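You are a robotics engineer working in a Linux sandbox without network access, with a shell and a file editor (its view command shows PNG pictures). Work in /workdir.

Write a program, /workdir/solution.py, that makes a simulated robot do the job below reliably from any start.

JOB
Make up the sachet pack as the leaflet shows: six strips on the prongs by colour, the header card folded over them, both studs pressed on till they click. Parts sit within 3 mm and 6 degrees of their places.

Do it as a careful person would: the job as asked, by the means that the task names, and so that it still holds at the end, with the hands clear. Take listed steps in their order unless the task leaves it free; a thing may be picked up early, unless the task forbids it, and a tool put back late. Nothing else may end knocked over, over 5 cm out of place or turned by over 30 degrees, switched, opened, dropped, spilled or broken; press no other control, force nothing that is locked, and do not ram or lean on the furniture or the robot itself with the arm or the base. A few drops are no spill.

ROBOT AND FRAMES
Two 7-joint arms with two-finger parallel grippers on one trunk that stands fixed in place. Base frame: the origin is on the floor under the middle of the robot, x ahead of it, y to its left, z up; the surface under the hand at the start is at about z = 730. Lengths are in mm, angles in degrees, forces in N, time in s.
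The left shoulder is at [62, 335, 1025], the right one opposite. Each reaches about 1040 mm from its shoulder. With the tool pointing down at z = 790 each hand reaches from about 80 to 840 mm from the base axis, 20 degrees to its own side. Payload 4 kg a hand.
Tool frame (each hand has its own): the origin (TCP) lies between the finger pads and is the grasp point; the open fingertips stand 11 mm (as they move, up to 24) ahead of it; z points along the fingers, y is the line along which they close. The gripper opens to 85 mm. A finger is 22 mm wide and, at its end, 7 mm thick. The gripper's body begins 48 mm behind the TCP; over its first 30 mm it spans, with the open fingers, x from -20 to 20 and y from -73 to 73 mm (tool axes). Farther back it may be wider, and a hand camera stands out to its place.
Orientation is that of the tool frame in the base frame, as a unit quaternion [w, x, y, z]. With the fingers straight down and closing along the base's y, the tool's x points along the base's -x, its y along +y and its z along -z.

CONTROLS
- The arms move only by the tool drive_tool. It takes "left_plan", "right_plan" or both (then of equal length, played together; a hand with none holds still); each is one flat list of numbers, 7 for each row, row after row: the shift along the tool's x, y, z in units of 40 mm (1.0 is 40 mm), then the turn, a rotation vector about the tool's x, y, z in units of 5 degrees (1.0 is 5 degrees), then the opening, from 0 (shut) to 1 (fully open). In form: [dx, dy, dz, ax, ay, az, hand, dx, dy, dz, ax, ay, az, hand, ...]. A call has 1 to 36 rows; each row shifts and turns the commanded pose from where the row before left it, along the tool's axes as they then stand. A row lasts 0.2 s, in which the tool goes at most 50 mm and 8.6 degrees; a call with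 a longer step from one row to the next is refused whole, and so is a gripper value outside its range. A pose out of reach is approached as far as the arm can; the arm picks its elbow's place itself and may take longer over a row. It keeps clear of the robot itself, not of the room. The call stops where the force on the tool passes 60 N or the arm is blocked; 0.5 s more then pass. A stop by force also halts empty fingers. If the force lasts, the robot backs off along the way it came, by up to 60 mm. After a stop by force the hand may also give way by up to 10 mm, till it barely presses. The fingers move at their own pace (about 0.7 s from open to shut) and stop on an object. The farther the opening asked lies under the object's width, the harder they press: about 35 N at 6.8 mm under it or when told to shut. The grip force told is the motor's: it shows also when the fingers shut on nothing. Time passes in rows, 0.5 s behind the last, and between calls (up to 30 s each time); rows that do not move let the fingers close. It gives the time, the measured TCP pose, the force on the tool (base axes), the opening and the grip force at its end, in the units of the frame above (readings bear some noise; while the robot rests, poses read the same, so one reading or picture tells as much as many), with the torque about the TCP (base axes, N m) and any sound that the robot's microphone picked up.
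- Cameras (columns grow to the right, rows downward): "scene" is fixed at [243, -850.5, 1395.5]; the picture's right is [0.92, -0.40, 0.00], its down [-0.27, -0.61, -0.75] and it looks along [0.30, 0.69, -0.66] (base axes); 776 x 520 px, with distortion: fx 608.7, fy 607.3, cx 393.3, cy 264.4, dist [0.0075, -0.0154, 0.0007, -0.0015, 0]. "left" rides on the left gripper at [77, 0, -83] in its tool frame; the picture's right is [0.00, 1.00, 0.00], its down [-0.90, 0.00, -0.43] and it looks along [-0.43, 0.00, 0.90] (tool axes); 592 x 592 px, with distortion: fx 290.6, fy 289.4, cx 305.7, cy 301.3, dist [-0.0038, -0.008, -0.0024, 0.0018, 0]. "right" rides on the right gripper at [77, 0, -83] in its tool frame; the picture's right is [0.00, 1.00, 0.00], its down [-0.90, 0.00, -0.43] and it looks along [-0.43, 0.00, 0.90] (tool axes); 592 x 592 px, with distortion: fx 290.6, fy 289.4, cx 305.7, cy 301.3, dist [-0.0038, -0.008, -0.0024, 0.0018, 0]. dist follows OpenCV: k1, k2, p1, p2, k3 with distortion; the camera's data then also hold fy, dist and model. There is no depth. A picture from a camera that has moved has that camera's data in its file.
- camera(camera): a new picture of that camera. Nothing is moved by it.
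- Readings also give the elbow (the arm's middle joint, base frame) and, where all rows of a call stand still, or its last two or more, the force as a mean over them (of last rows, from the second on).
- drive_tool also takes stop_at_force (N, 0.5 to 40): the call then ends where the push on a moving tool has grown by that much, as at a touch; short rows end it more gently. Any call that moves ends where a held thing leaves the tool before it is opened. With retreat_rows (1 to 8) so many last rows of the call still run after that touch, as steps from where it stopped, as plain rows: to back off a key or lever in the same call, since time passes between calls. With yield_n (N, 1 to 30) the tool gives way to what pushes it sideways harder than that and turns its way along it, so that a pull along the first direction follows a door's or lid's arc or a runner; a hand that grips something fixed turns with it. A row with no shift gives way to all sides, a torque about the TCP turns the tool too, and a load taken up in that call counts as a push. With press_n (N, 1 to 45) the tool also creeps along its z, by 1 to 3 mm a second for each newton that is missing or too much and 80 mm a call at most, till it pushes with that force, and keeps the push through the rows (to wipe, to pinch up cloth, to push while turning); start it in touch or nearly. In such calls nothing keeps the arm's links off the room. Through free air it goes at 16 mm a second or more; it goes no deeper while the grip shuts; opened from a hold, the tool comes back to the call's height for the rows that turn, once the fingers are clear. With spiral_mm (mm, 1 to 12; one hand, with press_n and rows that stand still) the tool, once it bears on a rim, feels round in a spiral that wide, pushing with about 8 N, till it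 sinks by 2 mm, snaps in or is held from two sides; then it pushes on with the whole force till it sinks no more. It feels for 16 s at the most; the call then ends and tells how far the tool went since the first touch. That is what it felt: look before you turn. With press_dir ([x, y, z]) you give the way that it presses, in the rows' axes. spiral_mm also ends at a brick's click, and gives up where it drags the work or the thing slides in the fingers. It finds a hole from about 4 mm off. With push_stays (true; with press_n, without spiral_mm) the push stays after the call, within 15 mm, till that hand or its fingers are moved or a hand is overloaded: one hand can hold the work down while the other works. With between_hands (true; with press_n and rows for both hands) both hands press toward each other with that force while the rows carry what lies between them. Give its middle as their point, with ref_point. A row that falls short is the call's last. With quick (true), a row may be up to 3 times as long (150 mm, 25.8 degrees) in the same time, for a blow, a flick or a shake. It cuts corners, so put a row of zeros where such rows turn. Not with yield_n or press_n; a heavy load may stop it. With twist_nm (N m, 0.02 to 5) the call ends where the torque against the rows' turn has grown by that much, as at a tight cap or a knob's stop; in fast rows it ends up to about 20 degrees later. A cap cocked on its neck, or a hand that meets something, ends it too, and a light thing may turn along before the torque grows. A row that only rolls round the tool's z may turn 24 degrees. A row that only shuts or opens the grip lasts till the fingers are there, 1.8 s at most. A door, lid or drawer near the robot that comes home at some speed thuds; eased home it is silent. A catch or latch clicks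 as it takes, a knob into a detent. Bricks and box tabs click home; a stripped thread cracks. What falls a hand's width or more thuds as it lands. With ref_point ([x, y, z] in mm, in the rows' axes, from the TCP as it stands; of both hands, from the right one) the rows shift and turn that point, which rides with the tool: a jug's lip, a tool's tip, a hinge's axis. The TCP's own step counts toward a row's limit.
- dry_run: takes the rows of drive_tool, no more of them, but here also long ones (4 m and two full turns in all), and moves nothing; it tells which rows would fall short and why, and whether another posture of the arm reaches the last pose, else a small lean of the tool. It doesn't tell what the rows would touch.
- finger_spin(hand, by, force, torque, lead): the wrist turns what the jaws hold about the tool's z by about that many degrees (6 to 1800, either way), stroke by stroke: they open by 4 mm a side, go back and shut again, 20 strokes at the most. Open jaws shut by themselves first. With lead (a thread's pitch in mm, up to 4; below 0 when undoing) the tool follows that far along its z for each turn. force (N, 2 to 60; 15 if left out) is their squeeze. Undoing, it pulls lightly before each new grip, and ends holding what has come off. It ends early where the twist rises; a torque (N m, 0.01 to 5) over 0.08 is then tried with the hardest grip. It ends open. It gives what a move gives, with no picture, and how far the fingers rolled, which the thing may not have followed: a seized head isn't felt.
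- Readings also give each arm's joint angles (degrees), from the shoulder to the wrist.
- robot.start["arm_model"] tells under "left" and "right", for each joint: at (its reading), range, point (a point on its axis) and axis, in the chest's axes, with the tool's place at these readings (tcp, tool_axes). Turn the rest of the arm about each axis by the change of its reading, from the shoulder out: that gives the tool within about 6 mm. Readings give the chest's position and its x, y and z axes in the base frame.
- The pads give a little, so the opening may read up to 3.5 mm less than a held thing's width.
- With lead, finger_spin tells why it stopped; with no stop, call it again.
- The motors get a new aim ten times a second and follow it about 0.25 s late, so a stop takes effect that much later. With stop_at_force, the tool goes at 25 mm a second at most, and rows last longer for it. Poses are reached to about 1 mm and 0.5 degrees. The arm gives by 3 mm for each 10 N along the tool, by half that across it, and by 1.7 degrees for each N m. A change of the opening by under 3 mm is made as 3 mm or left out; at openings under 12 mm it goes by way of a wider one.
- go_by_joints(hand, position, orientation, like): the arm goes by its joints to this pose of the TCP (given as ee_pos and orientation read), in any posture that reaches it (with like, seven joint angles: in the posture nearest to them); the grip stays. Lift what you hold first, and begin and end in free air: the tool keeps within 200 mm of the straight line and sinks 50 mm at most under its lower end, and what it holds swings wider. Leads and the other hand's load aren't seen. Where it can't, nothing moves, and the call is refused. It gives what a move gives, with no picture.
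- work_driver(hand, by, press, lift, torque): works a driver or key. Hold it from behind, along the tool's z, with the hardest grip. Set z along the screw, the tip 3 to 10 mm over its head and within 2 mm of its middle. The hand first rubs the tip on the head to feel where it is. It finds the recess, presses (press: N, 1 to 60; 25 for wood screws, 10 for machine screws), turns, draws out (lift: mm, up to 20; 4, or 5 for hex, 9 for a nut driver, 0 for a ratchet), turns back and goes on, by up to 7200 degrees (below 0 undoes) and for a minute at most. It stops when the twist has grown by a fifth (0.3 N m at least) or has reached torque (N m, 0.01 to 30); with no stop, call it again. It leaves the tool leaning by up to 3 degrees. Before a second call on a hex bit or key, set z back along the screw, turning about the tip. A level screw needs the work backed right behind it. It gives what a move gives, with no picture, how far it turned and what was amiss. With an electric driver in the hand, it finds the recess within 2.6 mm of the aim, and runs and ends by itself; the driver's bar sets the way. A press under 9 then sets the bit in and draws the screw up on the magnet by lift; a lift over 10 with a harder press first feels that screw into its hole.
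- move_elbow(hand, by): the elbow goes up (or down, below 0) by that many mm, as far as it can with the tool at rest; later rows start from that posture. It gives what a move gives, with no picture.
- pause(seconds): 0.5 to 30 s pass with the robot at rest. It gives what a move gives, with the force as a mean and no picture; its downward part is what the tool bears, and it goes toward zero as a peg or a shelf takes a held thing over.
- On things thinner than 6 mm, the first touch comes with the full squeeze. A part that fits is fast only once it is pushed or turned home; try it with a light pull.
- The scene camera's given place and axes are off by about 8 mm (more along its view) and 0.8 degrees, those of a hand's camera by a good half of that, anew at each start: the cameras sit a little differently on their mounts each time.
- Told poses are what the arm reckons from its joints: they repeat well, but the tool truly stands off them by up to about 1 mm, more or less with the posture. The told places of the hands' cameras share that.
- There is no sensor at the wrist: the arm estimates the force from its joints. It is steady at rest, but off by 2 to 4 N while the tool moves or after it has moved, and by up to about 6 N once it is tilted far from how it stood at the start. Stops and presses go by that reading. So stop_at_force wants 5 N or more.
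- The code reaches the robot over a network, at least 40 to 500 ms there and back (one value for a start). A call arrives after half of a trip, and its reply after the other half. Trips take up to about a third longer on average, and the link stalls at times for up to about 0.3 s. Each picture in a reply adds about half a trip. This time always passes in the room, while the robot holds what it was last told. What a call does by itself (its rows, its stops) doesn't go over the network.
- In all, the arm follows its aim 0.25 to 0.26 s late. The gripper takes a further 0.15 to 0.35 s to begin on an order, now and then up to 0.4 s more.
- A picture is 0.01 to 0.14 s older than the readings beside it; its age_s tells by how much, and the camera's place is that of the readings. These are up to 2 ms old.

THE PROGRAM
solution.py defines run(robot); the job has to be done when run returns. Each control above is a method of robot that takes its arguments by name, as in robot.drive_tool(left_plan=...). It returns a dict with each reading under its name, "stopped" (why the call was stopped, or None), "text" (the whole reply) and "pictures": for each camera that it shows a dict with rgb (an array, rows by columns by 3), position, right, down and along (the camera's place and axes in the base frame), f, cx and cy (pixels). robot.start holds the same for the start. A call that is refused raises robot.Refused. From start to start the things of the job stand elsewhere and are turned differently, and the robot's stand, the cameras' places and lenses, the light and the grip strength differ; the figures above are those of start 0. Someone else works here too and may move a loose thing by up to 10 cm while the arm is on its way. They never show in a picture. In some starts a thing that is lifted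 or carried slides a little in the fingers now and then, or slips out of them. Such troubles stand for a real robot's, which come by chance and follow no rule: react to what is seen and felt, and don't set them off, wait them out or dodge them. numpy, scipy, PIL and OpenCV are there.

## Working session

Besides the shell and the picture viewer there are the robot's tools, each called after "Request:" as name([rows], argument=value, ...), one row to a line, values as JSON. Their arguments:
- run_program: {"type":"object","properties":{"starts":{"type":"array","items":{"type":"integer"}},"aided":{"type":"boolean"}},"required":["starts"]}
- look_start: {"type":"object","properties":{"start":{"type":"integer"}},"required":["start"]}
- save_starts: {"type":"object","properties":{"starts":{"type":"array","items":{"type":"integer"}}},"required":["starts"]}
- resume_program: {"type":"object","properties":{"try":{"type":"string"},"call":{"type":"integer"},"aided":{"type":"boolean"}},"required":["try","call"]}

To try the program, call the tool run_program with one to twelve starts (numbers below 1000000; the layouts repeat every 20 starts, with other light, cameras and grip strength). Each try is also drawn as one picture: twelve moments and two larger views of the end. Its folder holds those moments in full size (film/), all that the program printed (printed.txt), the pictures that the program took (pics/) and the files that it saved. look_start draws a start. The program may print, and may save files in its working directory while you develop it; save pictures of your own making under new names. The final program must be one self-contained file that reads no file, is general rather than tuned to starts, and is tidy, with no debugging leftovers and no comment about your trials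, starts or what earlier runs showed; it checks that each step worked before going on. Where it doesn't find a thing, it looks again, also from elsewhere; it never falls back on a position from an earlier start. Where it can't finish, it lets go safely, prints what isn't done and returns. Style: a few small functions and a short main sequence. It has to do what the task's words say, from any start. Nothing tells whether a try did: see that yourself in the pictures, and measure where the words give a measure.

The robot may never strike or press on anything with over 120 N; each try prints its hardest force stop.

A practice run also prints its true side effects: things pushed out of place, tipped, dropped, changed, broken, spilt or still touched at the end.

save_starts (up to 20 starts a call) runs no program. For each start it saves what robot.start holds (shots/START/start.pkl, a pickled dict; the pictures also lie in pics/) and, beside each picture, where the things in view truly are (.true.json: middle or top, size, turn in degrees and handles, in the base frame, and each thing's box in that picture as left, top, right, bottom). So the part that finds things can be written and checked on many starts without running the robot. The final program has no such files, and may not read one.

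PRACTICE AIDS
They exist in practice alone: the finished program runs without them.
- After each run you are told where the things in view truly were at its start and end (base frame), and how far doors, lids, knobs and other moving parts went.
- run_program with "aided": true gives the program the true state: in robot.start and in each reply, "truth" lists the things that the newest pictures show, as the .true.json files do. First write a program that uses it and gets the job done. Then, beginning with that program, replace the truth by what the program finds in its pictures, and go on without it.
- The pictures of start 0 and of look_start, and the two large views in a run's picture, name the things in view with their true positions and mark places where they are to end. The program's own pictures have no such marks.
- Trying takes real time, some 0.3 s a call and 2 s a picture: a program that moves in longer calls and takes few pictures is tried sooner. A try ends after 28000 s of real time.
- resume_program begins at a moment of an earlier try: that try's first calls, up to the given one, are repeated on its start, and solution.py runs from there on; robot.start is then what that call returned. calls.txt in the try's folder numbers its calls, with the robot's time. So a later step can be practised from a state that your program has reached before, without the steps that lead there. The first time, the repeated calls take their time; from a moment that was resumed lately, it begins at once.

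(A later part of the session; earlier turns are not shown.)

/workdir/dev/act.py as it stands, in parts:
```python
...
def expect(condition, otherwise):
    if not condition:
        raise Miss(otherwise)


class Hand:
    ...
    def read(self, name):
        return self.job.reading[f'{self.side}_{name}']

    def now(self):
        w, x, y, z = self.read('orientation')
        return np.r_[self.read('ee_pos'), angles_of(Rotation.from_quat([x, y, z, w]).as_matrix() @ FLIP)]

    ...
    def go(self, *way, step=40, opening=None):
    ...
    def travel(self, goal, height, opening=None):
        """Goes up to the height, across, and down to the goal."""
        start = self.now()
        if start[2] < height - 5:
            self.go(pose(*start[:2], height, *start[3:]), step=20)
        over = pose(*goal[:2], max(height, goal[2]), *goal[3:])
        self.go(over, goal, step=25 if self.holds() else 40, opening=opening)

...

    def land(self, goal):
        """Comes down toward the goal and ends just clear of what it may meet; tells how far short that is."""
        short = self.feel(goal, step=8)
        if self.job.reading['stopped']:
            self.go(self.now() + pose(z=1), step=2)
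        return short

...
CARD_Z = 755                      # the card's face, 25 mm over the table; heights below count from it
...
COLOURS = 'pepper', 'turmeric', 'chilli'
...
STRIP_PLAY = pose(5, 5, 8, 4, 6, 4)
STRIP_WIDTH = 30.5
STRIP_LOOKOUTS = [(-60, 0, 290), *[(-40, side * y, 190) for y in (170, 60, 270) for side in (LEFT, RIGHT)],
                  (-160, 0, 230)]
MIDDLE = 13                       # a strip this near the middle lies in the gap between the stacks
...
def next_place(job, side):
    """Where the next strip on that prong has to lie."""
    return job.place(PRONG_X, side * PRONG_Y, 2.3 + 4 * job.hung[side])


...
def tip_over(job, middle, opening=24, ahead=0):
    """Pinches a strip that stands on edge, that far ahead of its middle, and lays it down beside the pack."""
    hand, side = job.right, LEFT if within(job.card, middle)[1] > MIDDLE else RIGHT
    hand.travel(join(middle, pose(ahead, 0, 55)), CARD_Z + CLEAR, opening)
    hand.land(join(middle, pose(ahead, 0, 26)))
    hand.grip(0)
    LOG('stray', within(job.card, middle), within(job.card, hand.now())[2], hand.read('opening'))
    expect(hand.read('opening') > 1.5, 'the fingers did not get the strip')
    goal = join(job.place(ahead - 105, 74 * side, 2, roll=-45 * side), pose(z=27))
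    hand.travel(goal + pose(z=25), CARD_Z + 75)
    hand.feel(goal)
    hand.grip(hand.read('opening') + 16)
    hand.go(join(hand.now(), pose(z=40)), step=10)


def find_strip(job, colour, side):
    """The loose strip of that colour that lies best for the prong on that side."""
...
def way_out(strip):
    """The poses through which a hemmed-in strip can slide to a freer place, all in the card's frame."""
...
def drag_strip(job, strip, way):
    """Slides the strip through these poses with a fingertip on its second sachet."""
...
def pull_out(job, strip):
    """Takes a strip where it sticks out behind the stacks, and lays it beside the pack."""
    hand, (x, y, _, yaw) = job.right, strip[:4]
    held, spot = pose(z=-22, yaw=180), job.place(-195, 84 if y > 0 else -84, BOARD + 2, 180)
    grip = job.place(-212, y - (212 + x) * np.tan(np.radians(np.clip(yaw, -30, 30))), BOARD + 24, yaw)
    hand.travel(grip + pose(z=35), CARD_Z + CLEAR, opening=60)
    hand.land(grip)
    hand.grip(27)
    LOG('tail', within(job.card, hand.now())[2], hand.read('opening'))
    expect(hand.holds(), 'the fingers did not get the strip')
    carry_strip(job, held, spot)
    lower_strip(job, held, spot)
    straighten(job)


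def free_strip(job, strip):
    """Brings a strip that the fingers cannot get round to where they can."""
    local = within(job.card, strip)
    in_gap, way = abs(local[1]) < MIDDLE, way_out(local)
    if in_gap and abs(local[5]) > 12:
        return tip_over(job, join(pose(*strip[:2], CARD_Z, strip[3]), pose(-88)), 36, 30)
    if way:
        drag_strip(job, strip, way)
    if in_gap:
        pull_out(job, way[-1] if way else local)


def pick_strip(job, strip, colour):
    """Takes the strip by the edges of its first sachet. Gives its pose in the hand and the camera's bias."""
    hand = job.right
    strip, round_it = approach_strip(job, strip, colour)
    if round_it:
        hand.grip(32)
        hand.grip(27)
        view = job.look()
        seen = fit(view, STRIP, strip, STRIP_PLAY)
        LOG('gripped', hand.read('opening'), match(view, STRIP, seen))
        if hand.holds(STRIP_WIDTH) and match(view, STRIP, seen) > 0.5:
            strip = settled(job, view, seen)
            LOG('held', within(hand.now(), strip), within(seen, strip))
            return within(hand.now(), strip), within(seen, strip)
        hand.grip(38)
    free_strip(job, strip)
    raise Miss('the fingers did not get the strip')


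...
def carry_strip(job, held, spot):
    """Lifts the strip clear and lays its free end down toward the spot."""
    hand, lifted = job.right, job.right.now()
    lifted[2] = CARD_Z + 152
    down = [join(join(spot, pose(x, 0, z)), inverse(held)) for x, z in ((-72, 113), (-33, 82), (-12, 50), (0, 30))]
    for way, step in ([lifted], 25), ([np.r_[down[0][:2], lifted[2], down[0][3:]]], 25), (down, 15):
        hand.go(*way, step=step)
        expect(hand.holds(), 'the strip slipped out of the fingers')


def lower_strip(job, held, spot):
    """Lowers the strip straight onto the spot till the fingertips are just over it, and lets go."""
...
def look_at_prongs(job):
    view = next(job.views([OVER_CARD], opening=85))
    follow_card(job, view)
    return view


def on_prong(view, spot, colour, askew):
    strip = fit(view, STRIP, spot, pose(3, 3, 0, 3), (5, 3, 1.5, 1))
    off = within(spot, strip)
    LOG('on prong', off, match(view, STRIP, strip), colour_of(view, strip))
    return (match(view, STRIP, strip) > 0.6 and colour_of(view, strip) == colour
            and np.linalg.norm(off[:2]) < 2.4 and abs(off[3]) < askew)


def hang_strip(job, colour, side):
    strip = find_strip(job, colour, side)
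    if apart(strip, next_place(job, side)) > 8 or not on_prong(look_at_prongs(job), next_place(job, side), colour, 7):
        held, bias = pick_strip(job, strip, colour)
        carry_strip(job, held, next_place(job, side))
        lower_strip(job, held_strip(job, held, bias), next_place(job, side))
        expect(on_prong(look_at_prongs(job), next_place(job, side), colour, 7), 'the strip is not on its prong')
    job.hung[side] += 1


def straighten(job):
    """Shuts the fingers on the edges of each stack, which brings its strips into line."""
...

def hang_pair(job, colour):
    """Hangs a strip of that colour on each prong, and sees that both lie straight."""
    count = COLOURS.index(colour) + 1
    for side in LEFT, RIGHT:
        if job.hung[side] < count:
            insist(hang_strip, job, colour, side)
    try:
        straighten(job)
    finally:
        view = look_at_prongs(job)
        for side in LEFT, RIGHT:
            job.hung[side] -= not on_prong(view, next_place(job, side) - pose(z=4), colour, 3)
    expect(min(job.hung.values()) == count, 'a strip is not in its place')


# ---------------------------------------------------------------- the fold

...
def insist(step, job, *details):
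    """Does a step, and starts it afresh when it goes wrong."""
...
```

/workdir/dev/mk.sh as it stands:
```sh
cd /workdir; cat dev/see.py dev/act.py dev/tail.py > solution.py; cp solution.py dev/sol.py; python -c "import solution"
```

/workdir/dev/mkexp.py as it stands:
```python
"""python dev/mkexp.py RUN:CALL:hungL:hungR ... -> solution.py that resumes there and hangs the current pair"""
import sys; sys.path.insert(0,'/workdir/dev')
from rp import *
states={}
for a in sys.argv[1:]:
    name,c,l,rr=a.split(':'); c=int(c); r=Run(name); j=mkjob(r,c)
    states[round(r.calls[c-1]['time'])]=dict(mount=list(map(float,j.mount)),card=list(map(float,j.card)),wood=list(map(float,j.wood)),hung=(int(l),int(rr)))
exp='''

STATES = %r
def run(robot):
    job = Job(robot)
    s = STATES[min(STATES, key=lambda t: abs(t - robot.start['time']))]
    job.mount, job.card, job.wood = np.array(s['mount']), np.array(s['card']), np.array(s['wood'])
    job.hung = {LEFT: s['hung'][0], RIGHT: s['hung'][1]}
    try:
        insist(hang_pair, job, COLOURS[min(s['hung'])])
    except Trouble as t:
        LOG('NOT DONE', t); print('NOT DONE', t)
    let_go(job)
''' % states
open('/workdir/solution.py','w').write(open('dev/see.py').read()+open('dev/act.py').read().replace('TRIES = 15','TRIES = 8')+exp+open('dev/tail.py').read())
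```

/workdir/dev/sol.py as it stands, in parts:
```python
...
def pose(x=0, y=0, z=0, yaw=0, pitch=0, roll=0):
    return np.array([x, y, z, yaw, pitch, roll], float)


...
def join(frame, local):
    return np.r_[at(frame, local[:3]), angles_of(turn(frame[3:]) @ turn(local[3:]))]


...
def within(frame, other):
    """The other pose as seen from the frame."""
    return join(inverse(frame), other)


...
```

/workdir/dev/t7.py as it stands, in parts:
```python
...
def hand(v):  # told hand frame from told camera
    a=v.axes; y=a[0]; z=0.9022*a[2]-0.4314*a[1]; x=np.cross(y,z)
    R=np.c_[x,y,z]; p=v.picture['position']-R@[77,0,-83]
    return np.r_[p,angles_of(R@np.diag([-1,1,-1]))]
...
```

View /workdir/v/a.png

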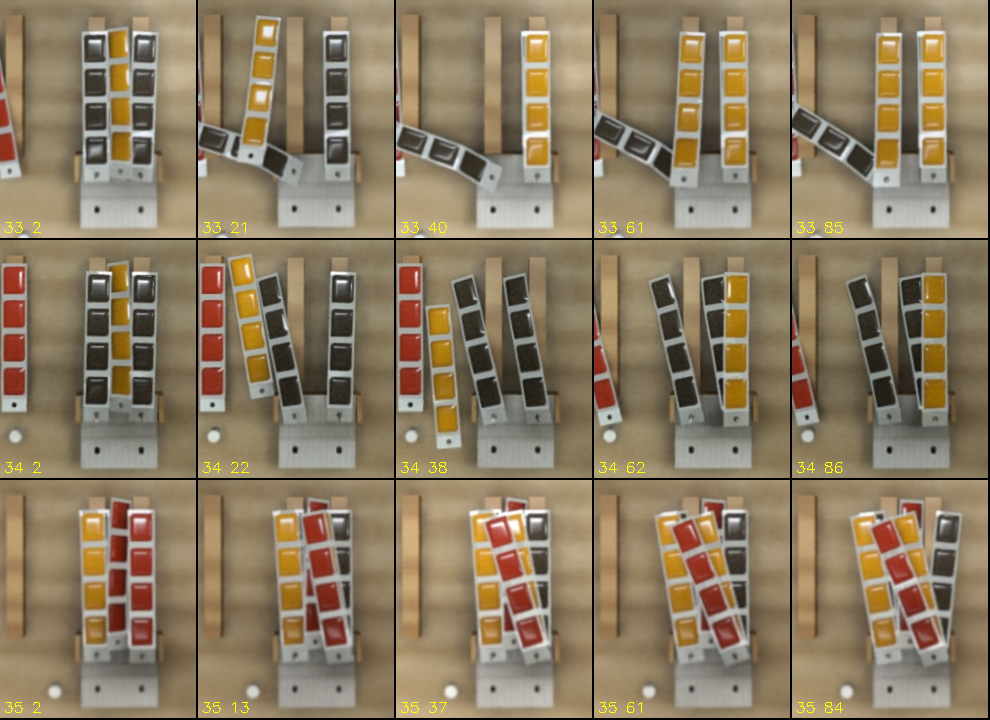

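```bash
cd /workdir && python - <<'E'
s=open('dev/act.py').read()
def swap(a,b,new):
    global s
    i=s.index(a); j=s.index(b,i); s=s[:i]+new+s[j:]
def rep(a,b):
    global s
    assert s.count(a)==1,(a,s.count(a)); s=s.replace(a,b)
rep("def land(self, goal):","def land(self, goal, gap=1):")
rep("self.go(self.now() + pose(z=1), step=2)","self.go(self.now() + pose(z=gap), step=2)")
rep("hand.land(join(middle, pose(ahead, 0, 26)))","hand.land(join(middle, pose(ahead, 0, 26)), gap=3)")
rep("""74 * side, 2, roll=-45 * side), pose(z=27))
    hand.travel(goal + pose(z=25), CARD_Z + 75)""","""78 * side, 2, roll=-45 * side), pose(z=27))
    hand.travel(goal + pose(z=25), CARD_Z + CARRY)""")
rep("lifted[2] = CARD_Z + 152","lifted[2] = CARD_Z + CARRY")
rep("STRIP_WIDTH = 30.5\n","STRIP_WIDTH = 30.5\nCARRY = 152                       # a strip that hangs from a hand at this height is clear of the board\n")
rep("    lower_strip(job, held, spot)\n    straighten(job)\n","    lower_strip(job, held, spot)\n")
swap("def free_strip(","def pick_strip(",'''def free_strip(job, strip):
    """Brings a strip that the fingers cannot get round to where they can."""
    local = within(job.card, strip)
    in_gap, way = abs(local[1]) < MIDDLE, way_out(local)
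    if in_gap and abs(local[5]) > 12:
        tip_over(job, join(pose(*strip[:2], CARD_Z, strip[3]), pose(-88)), 36, 30)
    else:
        if way:
            drag_strip(job, strip, way)
        if in_gap:
            pull_out(job, way[-1] if way else local)
    if in_gap:
        check_stacks(job)


''')
swap("def hang_strip(","    strip = find_strip(job, colour, side)",'''def hang_strip(job):
    """Hangs the next strip on the prong that has fewer."""
    side = min(job.hung, key=job.hung.get)
    colour = COLOURS[job.hung[side]]
''')
swap("def hang_pair(","# ---------------------------------------------------------------- the fold",'''def check_stacks(job):
    """Lines up the stacks. A top strip that then does not lie right counts as loose again."""
    try:
        straighten(job)
    finally:
        view = look_at_prongs(job)
        for side in filter(job.hung.get, job.hung):
            job.hung[side] -= not on_prong(view, next_place(job, side) - pose(z=4), COLOURS[job.hung[side] - 1], 3)


def hang_pair(job, colour):
    """Fills both prongs up to the strips of that colour."""
    count = COLOURS.index(colour) + 1
    while min(job.hung.values()) < count:
        insist(hang_strip, job)
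    check_stacks(job)
    expect(min(job.hung.values()) == count, 'a strip is not in its place')


''')
open('dev/act.py','w').write(s)
E
sh dev/mk.sh; python dev/mkexp.py 027_start2:214:3:2 032_start4:155:1:1 032_start6:130:1:1 032_start3:80:1:0
```

```text
(no output)
```

Request:
resume_program(try="032_start4", call=155, aided=true)

```text
start 4: the program ran to its end; ended at 500 s after 153 calls; force stops 0; side effects: none; picture: runs/036_start4/film.png
truly, at the start (base frame, mm): pepper strip middle [450.0, -55.0, 754.0], turned -90.0 degrees; pepper strip middle [450.0, -373.0, 754.0], turned -90.0 degrees; turmeric strip middle [450.0, 13.0, 754.0], turned -90.0 degrees; turmeric strip middle [450.0, -441.0, 754.0], turned -90.0 degrees; chilli strip middle [450.0, 81.0, 754.0], turned -90.0 degrees; chilli strip middle [450.0, -305.0, 754.0], turned -90.0 degrees; fastener stud middle [530.0, -61.0, 746.0], turned 168.0 degrees; fastener stud middle [563.0, -294.0, 746.0], turned 14.0 degrees; second sachet of the first chilli strip middle [402.0, 81.0, 754.0], turned to 0.0 degrees (shut -60.0, open 60.0); second sachet of the first turmeric strip middle [402.0, 13.0, 754.0], turned to 0.0 degrees (shut -60.0, open 60.0); third sachet of the first chilli strip middle [362.0, 81.0, 754.0], turned to -0.0 degrees (shut -60.0, open 60.0); third sachet of the first turmeric strip middle [362.0, 13.0, 754.0], turned to -0.0 degrees (shut -60.0, open 60.0); last sachet of the first chilli strip middle [322.0, 81.0, 754.0], turned to 0.0 degrees (shut -60.0, open 60.0); second sachet of the first pepper strip middle [402.0, -55.0, 754.0], turned to 0.0 degrees (shut -60.0, open 60.0); header card middle [476.0, -180.0, 764.0], turned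 -90.0 degrees; last sachet of the first turmeric strip middle [322.0, 13.0, 754.0], turned to 0.0 degrees (shut -60.0, open 60.0)
truly, at the end (base frame, mm): pepper strip middle [460.0, -154.0, 757.0], turned -90.0 degrees; pepper strip middle [461.0, -205.0, 757.0], turned 90.0 degrees; turmeric strip middle [459.0, -153.0, 761.0], turned 90.0 degrees; turmeric strip middle [460.0, -205.0, 761.0], turned -90.0 degrees; chilli strip middle [450.0, 81.0, 754.0], turned -90.0 degrees; chilli strip middle [522.0, -340.0, 742.0], turned -89.0 degrees; fastener stud middle [530.0, -61.0, 746.0], turned 168.0 degrees; fastener stud middle [563.0, -294.0, 746.0], turned 14.0 degrees; second sachet of the other turmeric strip middle [412.0, -205.0, 761.0], turned to 0.0 degrees (shut -60.0, open 60.0); second sachet of the other pepper strip middle [413.0, -205.0, 757.0], turned to -0.0 degrees (shut -60.0, open 60.0); third sachet of the other turmeric strip middle [372.0, -205.0, 761.0], turned to -0.0 degrees (shut -60.0, open 60.0); third sachet of the other pepper strip middle [373.0, -205.0, 757.0], turned to 0.0 degrees (shut -60.0, open 60.0); header card middle [476.0, -180.0, 764.0], turned -90.0 degrees; second sachet of the first turmeric strip middle [411.0, -154.0, 761.0], turned to -0.0 degrees (shut -60.0, open 60.0); last sachet of the other turmeric strip middle [332.0, -205.0, 761.0], turned to 0.0 degrees (shut -60.0, open 60.0); second sachet of the first pepper strip middle [412.0, -153.0, 757.0], turned to 0.0 degrees (shut -60.0, open 60.0)
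truly, parts that move: second sachet of the first chilli strip turns from -60 (shut) to 60 (open) degrees: 0 at the start, 0 to 0 on the way, 0 at the end; second sachet of the first turmeric strip turns from -60 (shut) to 60 (open) degrees: 0 at the start, -57.1 to 19.7 on the way, -0 at the end; third sachet of the first chilli strip turns from -60 (shut) to 60 (open) degrees: -0 at the start, -0 to -0 on the way, -0 at the end; third sachet of the first turmeric strip turns from -60 (shut) to 60 (open) degrees: -0 at the start, -20.8 to 10.1 on the way, 0 at the end; last sachet of the first chilli strip turns from -60 (shut) to 60 (open) degrees: 0 at the start, 0 to 0 on the way, 0 at the end; second sachet of the first pepper strip turns from -60 (shut) to 60 (open) degrees: 0 at the start, -0.2 to 0 on the way, 0 at the end; last sachet of the first turmeric strip turns from -60 (shut) to 60 (open) degrees: 0 at the start, -3.3 to 4.7 on the way, -0 at the end; second sachet of the other pepper strip turns from -60 (shut) to 60 (open) degrees: -0 at the start, -2.3 to 40.1 on the way, -0 at the end
retries 4 injected 0
```

Request:
resume_program(try="032_start6", call=130, aided=true)

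```text
start 6: the program ran to its end; ended at 387 s after 128 calls; force stops 0; side effects: none; picture: runs/037_start6/film.png
truly, at the start (base frame, mm): pepper strip middle [450.0, -105.0, 754.0], turned -90.0 degrees; pepper strip middle [450.0, -423.0, 754.0], turned -90.0 degrees; turmeric strip middle [450.0, -37.0, 754.0], turned -90.0 degrees; turmeric strip middle [450.0, -491.0, 754.0], turned -90.0 degrees; chilli strip middle [450.0, 31.0, 754.0], turned -90.0 degrees; chilli strip middle [450.0, -355.0, 754.0], turned -90.0 degrees; fastener stud middle [546.0, -60.0, 746.0], turned 156.0 degrees; fastener stud middle [509.0, -355.0, 746.0], turned -103.0 degrees; second sachet of the first chilli strip middle [402.0, 31.0, 754.0], turned to 0.0 degrees (shut -60.0, open 60.0); third sachet of the first chilli strip middle [362.0, 31.0, 754.0], turned to -0.0 degrees (shut -60.0, open 60.0); header card middle [476.0, -230.0, 764.0], turned -90.0 degrees; second sachet of the first turmeric strip middle [402.0, -37.0, 754.0], turned to 0.0 degrees (shut -60.0, open 60.0); kitchen scale tare button middle [564.0, 395.0, 779.0], slid to -0.0 (shut 0.0, open 2.0); header card spine middle [501.0, -230.0, 755.0], turned to -0.0 degrees (shut 90.0, open 0.0); last sachet of the first chilli strip middle [322.0, 31.0, 754.0], turned to 0.0 degrees (shut -60.0, open 60.0); header card front middle [526.0, -230.0, 755.0], turned to -0.0 degrees (shut 90.0, open 0.0)
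truly, at the end (base frame, mm): pepper strip middle [460.0, -205.0, 757.0], turned -90.0 degrees; pepper strip middle [462.0, -260.0, 764.0], turned -70.0 degrees; turmeric strip middle [439.0, -321.0, 742.0], turned 94.0 degrees; turmeric strip middle [450.0, -491.0, 754.0], turned -90.0 degrees; chilli strip middle [450.0, 31.0, 754.0], turned -90.0 degrees; chilli strip middle [450.0, -355.0, 754.0], turned -90.0 degrees; fastener stud middle [546.0, -60.0, 746.0], turned 156.0 degrees; fastener stud middle [509.0, -355.0, 746.0], turned -103.0 degrees; header card middle [476.0, -230.0, 764.0], turned -90.0 degrees; second sachet of the other pepper strip middle [416.0, -273.0, 755.0], turned to -2.1 degrees (shut -60.0, open 60.0); second sachet of the first pepper strip middle [412.0, -205.0, 757.0], turned to 0.0 degrees (shut -60.0, open 60.0); third sachet of the first pepper strip middle [372.0, -204.0, 757.0], turned to -0.0 degrees (shut -60.0, open 60.0); header card spine middle [501.0, -230.0, 755.0], turned to -0.0 degrees (shut 90.0, open 0.0); third sachet of the other pepper strip middle [378.0, -285.0, 749.0], turned to -1.3 degrees (shut -60.0, open 60.0); header card front middle [527.0, -230.0, 755.0], turned to -0.0 degrees (shut 90.0, open 0.0); last sachet of the first pepper strip middle [332.0, -204.0, 757.0], turned to 0.0 degrees (shut -60.0, open 60.0)
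truly, parts that move: second sachet of the first chilli strip turns from -60 (shut) to 60 (open) degrees: 0 at the start, 0 to 0 on the way, 0 at the end; third sachet of the first chilli strip turns from -60 (shut) to 60 (open) degrees: -0 at the start, -0 to -0 on the way, -0 at the end; second sachet of the first turmeric strip turns from -60 (shut) to 60 (open) degrees: 0 at the start, -18.5 to 0.5 on the way, -0 at the end; kitchen scale tare button slides from 0 (shut) to 2 (open) mm: -0 at the start, -0 to -0 on the way, -0 at the end; header card spine turns from 90 (shut) to 0 (open) degrees: -0 at the start, -0 to -0 on the way, -0 at the end; last sachet of the first chilli strip turns from -60 (shut) to 60 (open) degrees: 0 at the start, 0 to 0 on the way, 0 at the end; header card front turns from 90 (shut) to 0 (open) degrees: -0 at the start, -0 to -0 on the way, -0 at the end; second sachet of the other pepper strip turns from -60 (shut) to 60 (open) degrees: 0 at the start, -22.7 to 13.6 on the way, -2.1 at the end
NOT DONE the fingers did not get the strip
retries 8 injected 0
```

Request:
resume_program(try="027_start2", call=214, aided=true)

```text
start 2: the program ran to its end; ended at 501 s after 131 calls; force stops 0; side effects: none; picture: runs/038_start2/film.png
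truly, at the start (base frame, mm): pepper strip middle [450.0, -105.0, 754.0], turned -90.0 degrees; pepper strip middle [450.0, -423.0, 754.0], turned -90.0 degrees; turmeric strip middle [450.0, -37.0, 754.0], turned -90.0 degrees; turmeric strip middle [450.0, -491.0, 754.0], turned -90.0 degrees; chilli strip middle [450.0, 31.0, 754.0], turned -90.0 degrees; chilli strip middle [450.0, -355.0, 754.0], turned -90.0 degrees; fastener stud middle [547.0, -106.0, 746.0], turned -56.0 degrees; fastener stud middle [528.0, -307.0, 746.0], turned 30.0 degrees; header card front middle [526.0, -230.0, 755.0], turned to -0.0 degrees (shut 90.0, open 0.0); header card middle [476.0, -230.0, 764.0], turned -90.0 degrees; header card spine middle [501.0, -230.0, 755.0], turned to -0.0 degrees (shut 90.0, open 0.0); second sachet of the other chilli strip middle [402.0, -355.0, 754.0], turned to 0.0 degrees (shut -60.0, open 60.0); second sachet of the other pepper strip middle [402.0, -423.0, 754.0], turned to 0.0 degrees (shut -60.0, open 60.0); sachet pack leaflet middle [739.0, -182.0, 863.0], turned -81.0 degrees; third sachet of the other chilli strip middle [362.0, -355.0, 754.0], turned to -0.0 degrees (shut -60.0, open 60.0); sachet pack work board middle [405.0, -230.0, 744.0], turned -90.0 degrees
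truly, at the end (base frame, mm): pepper strip middle [459.0, -204.0, 757.0], turned -89.0 degrees; pepper strip middle [460.0, -259.0, 768.0], turned -68.0 degrees; turmeric strip middle [459.0, -204.0, 761.0], turned -90.0 degrees; turmeric strip middle [463.0, -264.0, 769.0], turned -68.0 degrees; chilli strip middle [459.0, -204.0, 765.0], turned -90.0 degrees; chilli strip middle [351.0, -328.0, 742.0], turned -94.0 degrees; fastener stud middle [547.0, -106.0, 746.0], turned -56.0 degrees; fastener stud middle [528.0, -307.0, 746.0], turned 30.0 degrees; second sachet of the first chilli strip middle [411.0, -204.0, 765.0], turned to 0.0 degrees (shut -60.0, open 60.0); second sachet of the first turmeric strip middle [410.0, -204.0, 761.0], turned to 0.0 degrees (shut -60.0, open 60.0); second sachet of the other turmeric strip middle [417.0, -272.0, 758.0], turned to -3.0 degrees (shut -60.0, open 60.0); second sachet of the other pepper strip middle [414.0, -267.0, 758.0], turned to -3.2 degrees (shut -60.0, open 60.0); third sachet of the first chilli strip middle [371.0, -204.0, 765.0], turned to -0.0 degrees (shut -60.0, open 60.0); header card middle [475.0, -230.0, 764.0], turned -90.0 degrees; second sachet of the first pepper strip middle [410.0, -204.0, 757.0], turned to 0.0 degrees (shut -60.0, open 60.0); third sachet of the first turmeric strip middle [370.0, -204.0, 761.0], turned to -0.0 degrees (shut -60.0, open 60.0)
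truly, parts that move: header card front turns from 90 (shut) to 0 (open) degrees: -0 at the start, -0 to -0 on the way, -0 at the end; header card spine turns from 90 (shut) to 0 (open) degrees: -0 at the start, -0 to -0 on the way, -0 at the end; second sachet of the other chilli strip turns from -60 (shut) to 60 (open) degrees: 0 at the start, -21 to 22.2 on the way, 7.5 at the end; second sachet of the other pepper strip turns from -60 (shut) to 60 (open) degrees: 0 at the start, -3.9 to 0 on the way, -3.2 at the end; third sachet of the other chilli strip turns from -60 (shut) to 60 (open) degrees: -0 at the start, -8 to -0 on the way, -8 at the end; second sachet of the first chilli strip turns from -60 (shut) to 60 (open) degrees: 0 at the start, -13.8 to 0 on the way, 0 at the end; second sachet of the other turmeric strip turns from -60 (shut) to 60 (open) degrees: 0 at the start, -5.5 to 0 on the way, -3 at the end; second sachet of the first turmeric strip turns from -60 (shut) to 60 (open) degrees: 0 at the start, -8.6 to 0 on the way, 0 at the end
NOT DONE the strips did not come into line
retries 8 injected 0
```

Request:
resume_program(try="032_start3", call=80, aided=true)

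```text
start 3: the program ran to its end; ended at 259 s after 67 calls; force stops 0; side effects: none; picture: runs/039_start3/film.png
truly, at the start (base frame, mm): pepper strip middle [450.0, -105.0, 754.0], turned -90.0 degrees; pepper strip middle [450.0, -423.0, 754.0], turned -90.0 degrees; turmeric strip middle [450.0, -37.0, 754.0], turned -90.0 degrees; turmeric strip middle [450.0, -491.0, 754.0], turned -90.0 degrees; chilli strip middle [450.0, 31.0, 754.0], turned -90.0 degrees; chilli strip middle [450.0, -355.0, 754.0], turned -90.0 degrees; fastener stud middle [557.0, -64.0, 746.0], turned -53.0 degrees; fastener stud middle [566.0, -301.0, 746.0], turned -44.0 degrees; second sachet of the other chilli strip middle [402.0, -355.0, 754.0], turned to 0.0 degrees (shut -60.0, open 60.0); second sachet of the other pepper strip middle [402.0, -423.0, 754.0], turned to 0.0 degrees (shut -60.0, open 60.0); header card middle [476.0, -230.0, 764.0], turned -90.0 degrees; header card spine middle [501.0, -230.0, 755.0], turned to -0.0 degrees (shut 90.0, open 0.0); third sachet of the other chilli strip middle [362.0, -355.0, 754.0], turned to -0.0 degrees (shut -60.0, open 60.0); header card front middle [526.0, -230.0, 755.0], turned to -0.0 degrees (shut 90.0, open 0.0); third sachet of the other pepper strip middle [362.0, -423.0, 754.0], turned to -0.0 degrees (shut -60.0, open 60.0); second sachet of the other turmeric strip middle [402.0, -491.0, 754.0], turned to 0.0 degrees (shut -60.0, open 60.0)
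truly, at the end (base frame, mm): pepper strip middle [462.0, -204.0, 757.0], turned -89.0 degrees; pepper strip middle [461.0, -255.0, 757.0], turned 90.0 degrees; turmeric strip middle [450.0, -37.0, 754.0], turned -90.0 degrees; turmeric strip middle [450.0, -491.0, 754.0], turned -90.0 degrees; chilli strip middle [450.0, 31.0, 754.0], turned -90.0 degrees; chilli strip middle [450.0, -355.0, 754.0], turned -90.0 degrees; fastener stud middle [557.0, -64.0, 746.0], turned -53.0 degrees; fastener stud middle [566.0, -301.0, 746.0], turned -44.0 degrees; second sachet of the other pepper strip middle [413.0, -256.0, 757.0], turned to -0.0 degrees (shut -60.0, open 60.0); header card middle [476.0, -230.0, 764.0], turned -90.0 degrees; second sachet of the first pepper strip middle [413.0, -204.0, 757.0], turned to 0.0 degrees (shut -60.0, open 60.0); third sachet of the other pepper strip middle [373.0, -256.0, 757.0], turned to 0.0 degrees (shut -60.0, open 60.0); third sachet of the first pepper strip middle [373.0, -205.0, 757.0], turned to -0.0 degrees (shut -60.0, open 60.0); header card spine middle [502.0, -230.0, 755.0], turned to 0.8 degrees (shut 90.0, open 0.0); last sachet of the other pepper strip middle [333.0, -256.0, 757.0], turned to -0.0 degrees (shut -60.0, open 60.0); header card front middle [527.0, -230.0, 755.0], turned to -0.0 degrees (shut 90.0, open 0.0)
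truly, parts that move: second sachet of the other chilli strip turns from -60 (shut) to 60 (open) degrees: 0 at the start, 0 to 0 on the way, 0 at the end; second sachet of the other pepper strip turns from -60 (shut) to 60 (open) degrees: 0 at the start, -58.2 to 57.8 on the way, -0 at the end; header card spine turns from 90 (shut) to 0 (open) degrees: -0 at the start, -0 to 0.8 on the way, 0.8 at the end; third sachet of the other chilli strip turns from -60 (shut) to 60 (open) degrees: -0 at the start, -0 to -0 on the way, -0 at the end; header card front turns from 90 (shut) to 0 (open) degrees: -0 at the start, -0 to -0 on the way, -0 at the end; third sachet of the other pepper strip turns from -60 (shut) to 60 (open) degrees: -0 at the start, -16.3 to 16.8 on the way, 0 at the end; second sachet of the other turmeric strip turns from -60 (shut) to 60 (open) degrees: 0 at the start, 0 to 0 on the way, 0 at the end; kitchen scale tare button slides from 0 (shut) to 2 (open) mm: -0 at the start, -0 to -0 on the way, -0 at the end
retries 2 injected 0
```

```bash
cd /workdir && wc -l dev/see.py dev/act.py dev/tail.py && cat dev/see.py
```

```text
  180 dev/see.py
  880 dev/act.py
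   57 dev/tail.py
 1117 total
from contextlib import suppress
from itertools import product

import cv2
import numpy as np
from scipy.ndimage import gaussian_filter1d
from scipy.optimize import least_squares
from scipy.spatial.transform import Rotation


# ---------------------------------------------------------------- poses: x, y, z, yaw, pitch, roll

def pose(x=0, y=0, z=0, yaw=0, pitch=0, roll=0):
    return np.array([x, y, z, yaw, pitch, roll], float)


def turn(angles):
    return Rotation.from_euler('ZYX', angles, degrees=True).as_matrix()


def angles_of(matrix):
    return Rotation.from_matrix(matrix).as_euler('ZYX', degrees=True)


def at(frame, points):
    return frame[:3] + np.asarray(points, float) @ turn(frame[3:]).T


def join(frame, local):
    return np.r_[at(frame, local[:3]), angles_of(turn(frame[3:]) @ turn(local[3:]))]


def inverse(frame):
    back = turn(frame[3:]).T
    return np.r_[-back @ frame[:3], angles_of(back)]


def within(frame, other):
    """The other pose as seen from the frame."""
    return join(inverse(frame), other)


def apart(one, other):
    """The distance between two poses as seen from above."""
    return np.linalg.norm((one - other)[:2])


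# ---------------------------------------------------------------- shapes: rows of point, direction, colour mix

GREY = (-3.3, 0, 3.3)
WHITE = (-2.0, 0, 3.0)
BLUE = (0, 0, 1.5)
GREEN = (-2.5, 2.5, 0)
DARK = (-0.5, -0.5, -0.5)


def line(start, end, mix):
    """Edge points from start to end; the colour mix is higher on their left."""
    start, end = np.array(start, float), np.array(end, float)
    length = np.linalg.norm(end - start)
    dx, dy = (end - start) / length
    return [[*point, 0, -dy, dx, 0, *mix] for point in np.linspace(start, end, int(length / 2.5) + 1)]


def arc(radius, mix, first=0, last=340, z=0):
    """Edge points on a circle; the colour mix is higher inside."""
    angles = np.radians(np.arange(first, last + 1, 20))
    return [[radius * c, radius * s, z, -c, -s, 0, *mix] for c, s in zip(np.cos(angles), np.sin(angles))]


OPEN_CARD = np.array(line((68, -43), (68, 43), GREY) + line((66, 45), (18, 45), GREY)
                     + line((18, -45), (66, -45), GREY) + line((-18, 43), (-18, -43), GREY))
TAB = np.array(line((8, -13), (8, 13), WHITE) + arc(3, np.negative(WHITE)))
SACHET = np.array(line((-12, 9), (-12, -11), BLUE) + line((-44, -9), (-44, 11), BLUE)
                  + line((-42, 12.5), (-16, 12.5), BLUE) + line((-14, -12.5), (-40, -12.5), BLUE))
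STRIP = np.vstack([TAB, SACHET, line((6, 15), (-46, 15), WHITE), line((-46, -15), (6, -15), WHITE)])
STRIP_SIGNS = np.array(line((8, -6), (8, 6), WHITE) + arc(3, np.negative(WHITE))[::2] + line((-52, 5), (-52, -5), BLUE)
                       + 2 * line((-12, 5), (-12, -5), BLUE) + 2 * line((-44, -5), (-44, 5), BLUE)
                       + line((-40, 12.5), (-20, 12.5), BLUE) + line((-20, -12.5), (-40, -12.5), BLUE))
SEALS = np.array([point for x in (-40, 0, 40)
                  for point in line((x - 4, 2), (x - 4, -2), BLUE) + line((x + 4, -2), (x + 4, 2), BLUE)])
CARD_BACK = np.array(line((-18, 7.5), (-18, -7.5), GREY))
STUD = np.array(arc(7.4, BLUE))
HELD_STUD = np.array(arc(7.2, DARK, -50, 50) + arc(7.2, np.negative(GREEN), 130, 230, z=-10))
COVER = np.array(line((-18, 43), (-18, -43), GREEN) + line((-16, -45), (16, -45), GREEN)
                 + line((16, 45), (-16, 45), GREEN))


class View:
    """A picture of a hand's camera; mount corrects the camera's told place and axes."""

    def __init__(self, picture, mount):
        self.picture, self.mount = picture, mount
        self.rgb = cv2.GaussianBlur(picture['rgb'].astype(np.float32), (0, 0), 0.6)
        self.axes = np.array([picture[name] for name in ('right', 'down', 'along')], float)

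    def pixels(self, points, mount=None):
        picture, mount = self.picture, self.mount if mount is None else mount
        local = ((points - picture['position']) @ self.axes.T - mount[:3]) @ turn(mount[3:])
        x, y = np.clip(np.moveaxis(local[..., :2] / np.maximum(local[..., 2:], 1), -1, 0), -1.5, 1.5)
        k1, k2, p1, p2, k3 = picture['dist']
        r2 = x * x + y * y
        gain = 1 + r2 * (k1 + r2 * (k2 + r2 * k3))
        u = x * gain + 2 * p1 * x * y + p2 * (r2 + 2 * x * x)
        v = y * gain + 2 * p2 * x * y + p1 * (r2 + 2 * y * y)
        return np.stack([picture['f'] * u + picture['cx'], picture['fy'] * v + picture['cy']], -1)

    def clear_of_fingers(self, points):
        return self.pixels(points)[..., 1] < self.picture['cy'] + 0.1 * self.picture['fy']

    def colours(self, points):
        """The colours seen at a two-dimensional array of points."""
        return cv2.remap(self.rgb, self.pixels(points).astype(np.float32), None, cv2.INTER_LINEAR) + 8

    def patch(self, frame, half_x, half_y, cell):
        """A grid of points round the frame's origin, and their colours."""
        x, y = np.mgrid[-half_x:half_x + 1, -half_y:half_y + 1] * cell
        points = at(frame, np.dstack([x, y, 0 * x]))
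        return points, self.colours(points)


def search(view, shape, frame, size, yaws=(0,), cell=1.0, least=0.3):
    """Likely poses of a flat shape within size (x, y) of the frame's origin, the best first."""
    margin = int(np.linalg.norm(shape[:, :2], axis=1).max() / cell) + 3
    points, colours = view.patch(frame, int(size[0] / cell) + margin, int(size[1] / cell) + margin, cell)
    colours /= cv2.blur(colours.mean(2), (7, 7))[..., None]
    maps = {tuple(mix): colours @ np.float32(mix) for mix in np.unique(shape[:, 6:], axis=0)}
    points = points[margin:-margin, margin:-margin]
    rows, columns = points.shape[:2]
    best, best_yaw = np.zeros((2, rows, columns), np.float32)
    for yaw in yaws:
        score = np.zeros_like(best)
        ends = [np.rint(at(pose(margin, margin, 0, yaw), shape[:, :3] / cell + side * shape[:, 3:6])).astype(int)
                for side in (1.25, -1.25)]
        for (i, j, _), (k, l, _), mix in zip(*ends, shape[:, 6:]):
            image = maps[tuple(mix)]
            score += np.clip(image[i:i + rows, j:j + columns] - image[k:k + rows, l:l + columns], -0.4, 0.4)
        score /= 0.4 * len(shape)
        best_yaw[score > best] = yaw
        best = np.maximum(best, score)
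    best = cv2.GaussianBlur(best, (0, 0), 0.7)
    peaks = np.argwhere((best > least) & (best == cv2.dilate(best, np.ones((15, 15)))))
    peaks = sorted(map(tuple, peaks), key=lambda peak: -best[peak])
    return [pose(*points[peak], frame[3] + best_yaw[peak], *frame[4:]) for peak in peaks]


def edges(view, shape, frame, reach):
    """The shape's points that have an edge within reach, that edge's pixel and the direction across it."""
    axes = turn(frame[3:])
    points, rises = at(frame, shape[:, :3]), shape[:, 3:6] @ axes.T
    steps = np.arange(-reach - 1, reach + 1.01, 0.05)
    colours = view.colours(points[:, None] + steps[:, None] * rises[:, None])
    profile = (colours * shape[:, None, 6:]).sum(2) / colours.mean((1, 2))[:, None]
    slope = gaussian_filter1d(profile, 7, axis=1, order=1)[:, 20:-20] / 0.05
    best = slope.argmax(1)
    seen = (slope.max(1) > 0.1) & (best > 0) & (best < slope.shape[1] - 1)
    found = points + steps[best + 20, None] * rises
    along = view.pixels(found + np.cross(rises, axes[:, 2])) - view.pixels(found)
    across = along[:, ::-1] * [1, -1] / (np.linalg.norm(along, axis=1, keepdims=True) + 1e-9)
    return shape[seen, :3], view.pixels(found)[seen], across[seen]


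def misfit(view, seen, frame):
    points, pixels, across = seen
    return ((view.pixels(at(frame, points)) - pixels) * across).sum(1)


def match(view, shape, frame):
    """The share of the shape's points that lie on an edge."""
    return (abs(misfit(view, edges(view, shape, frame, 1.5), frame)) < 1.3).sum() / len(shape)


def fit(view, shape, guess, play, reaches=(3, 1.5, 1)):
    """Lays the shape on its edges; play tells how far each part of the guess may be off."""
    change = np.zeros(6)
    for reach in reaches:
        seen = edges(view, shape, guess + change * play, reach)
        change = least_squares(lambda c: np.r_[misfit(view, seen, guess + c * play), 0.5 * c], change,
                               loss='cauchy', f_scale=0.5 * reach).x
    return guess + change * play
```

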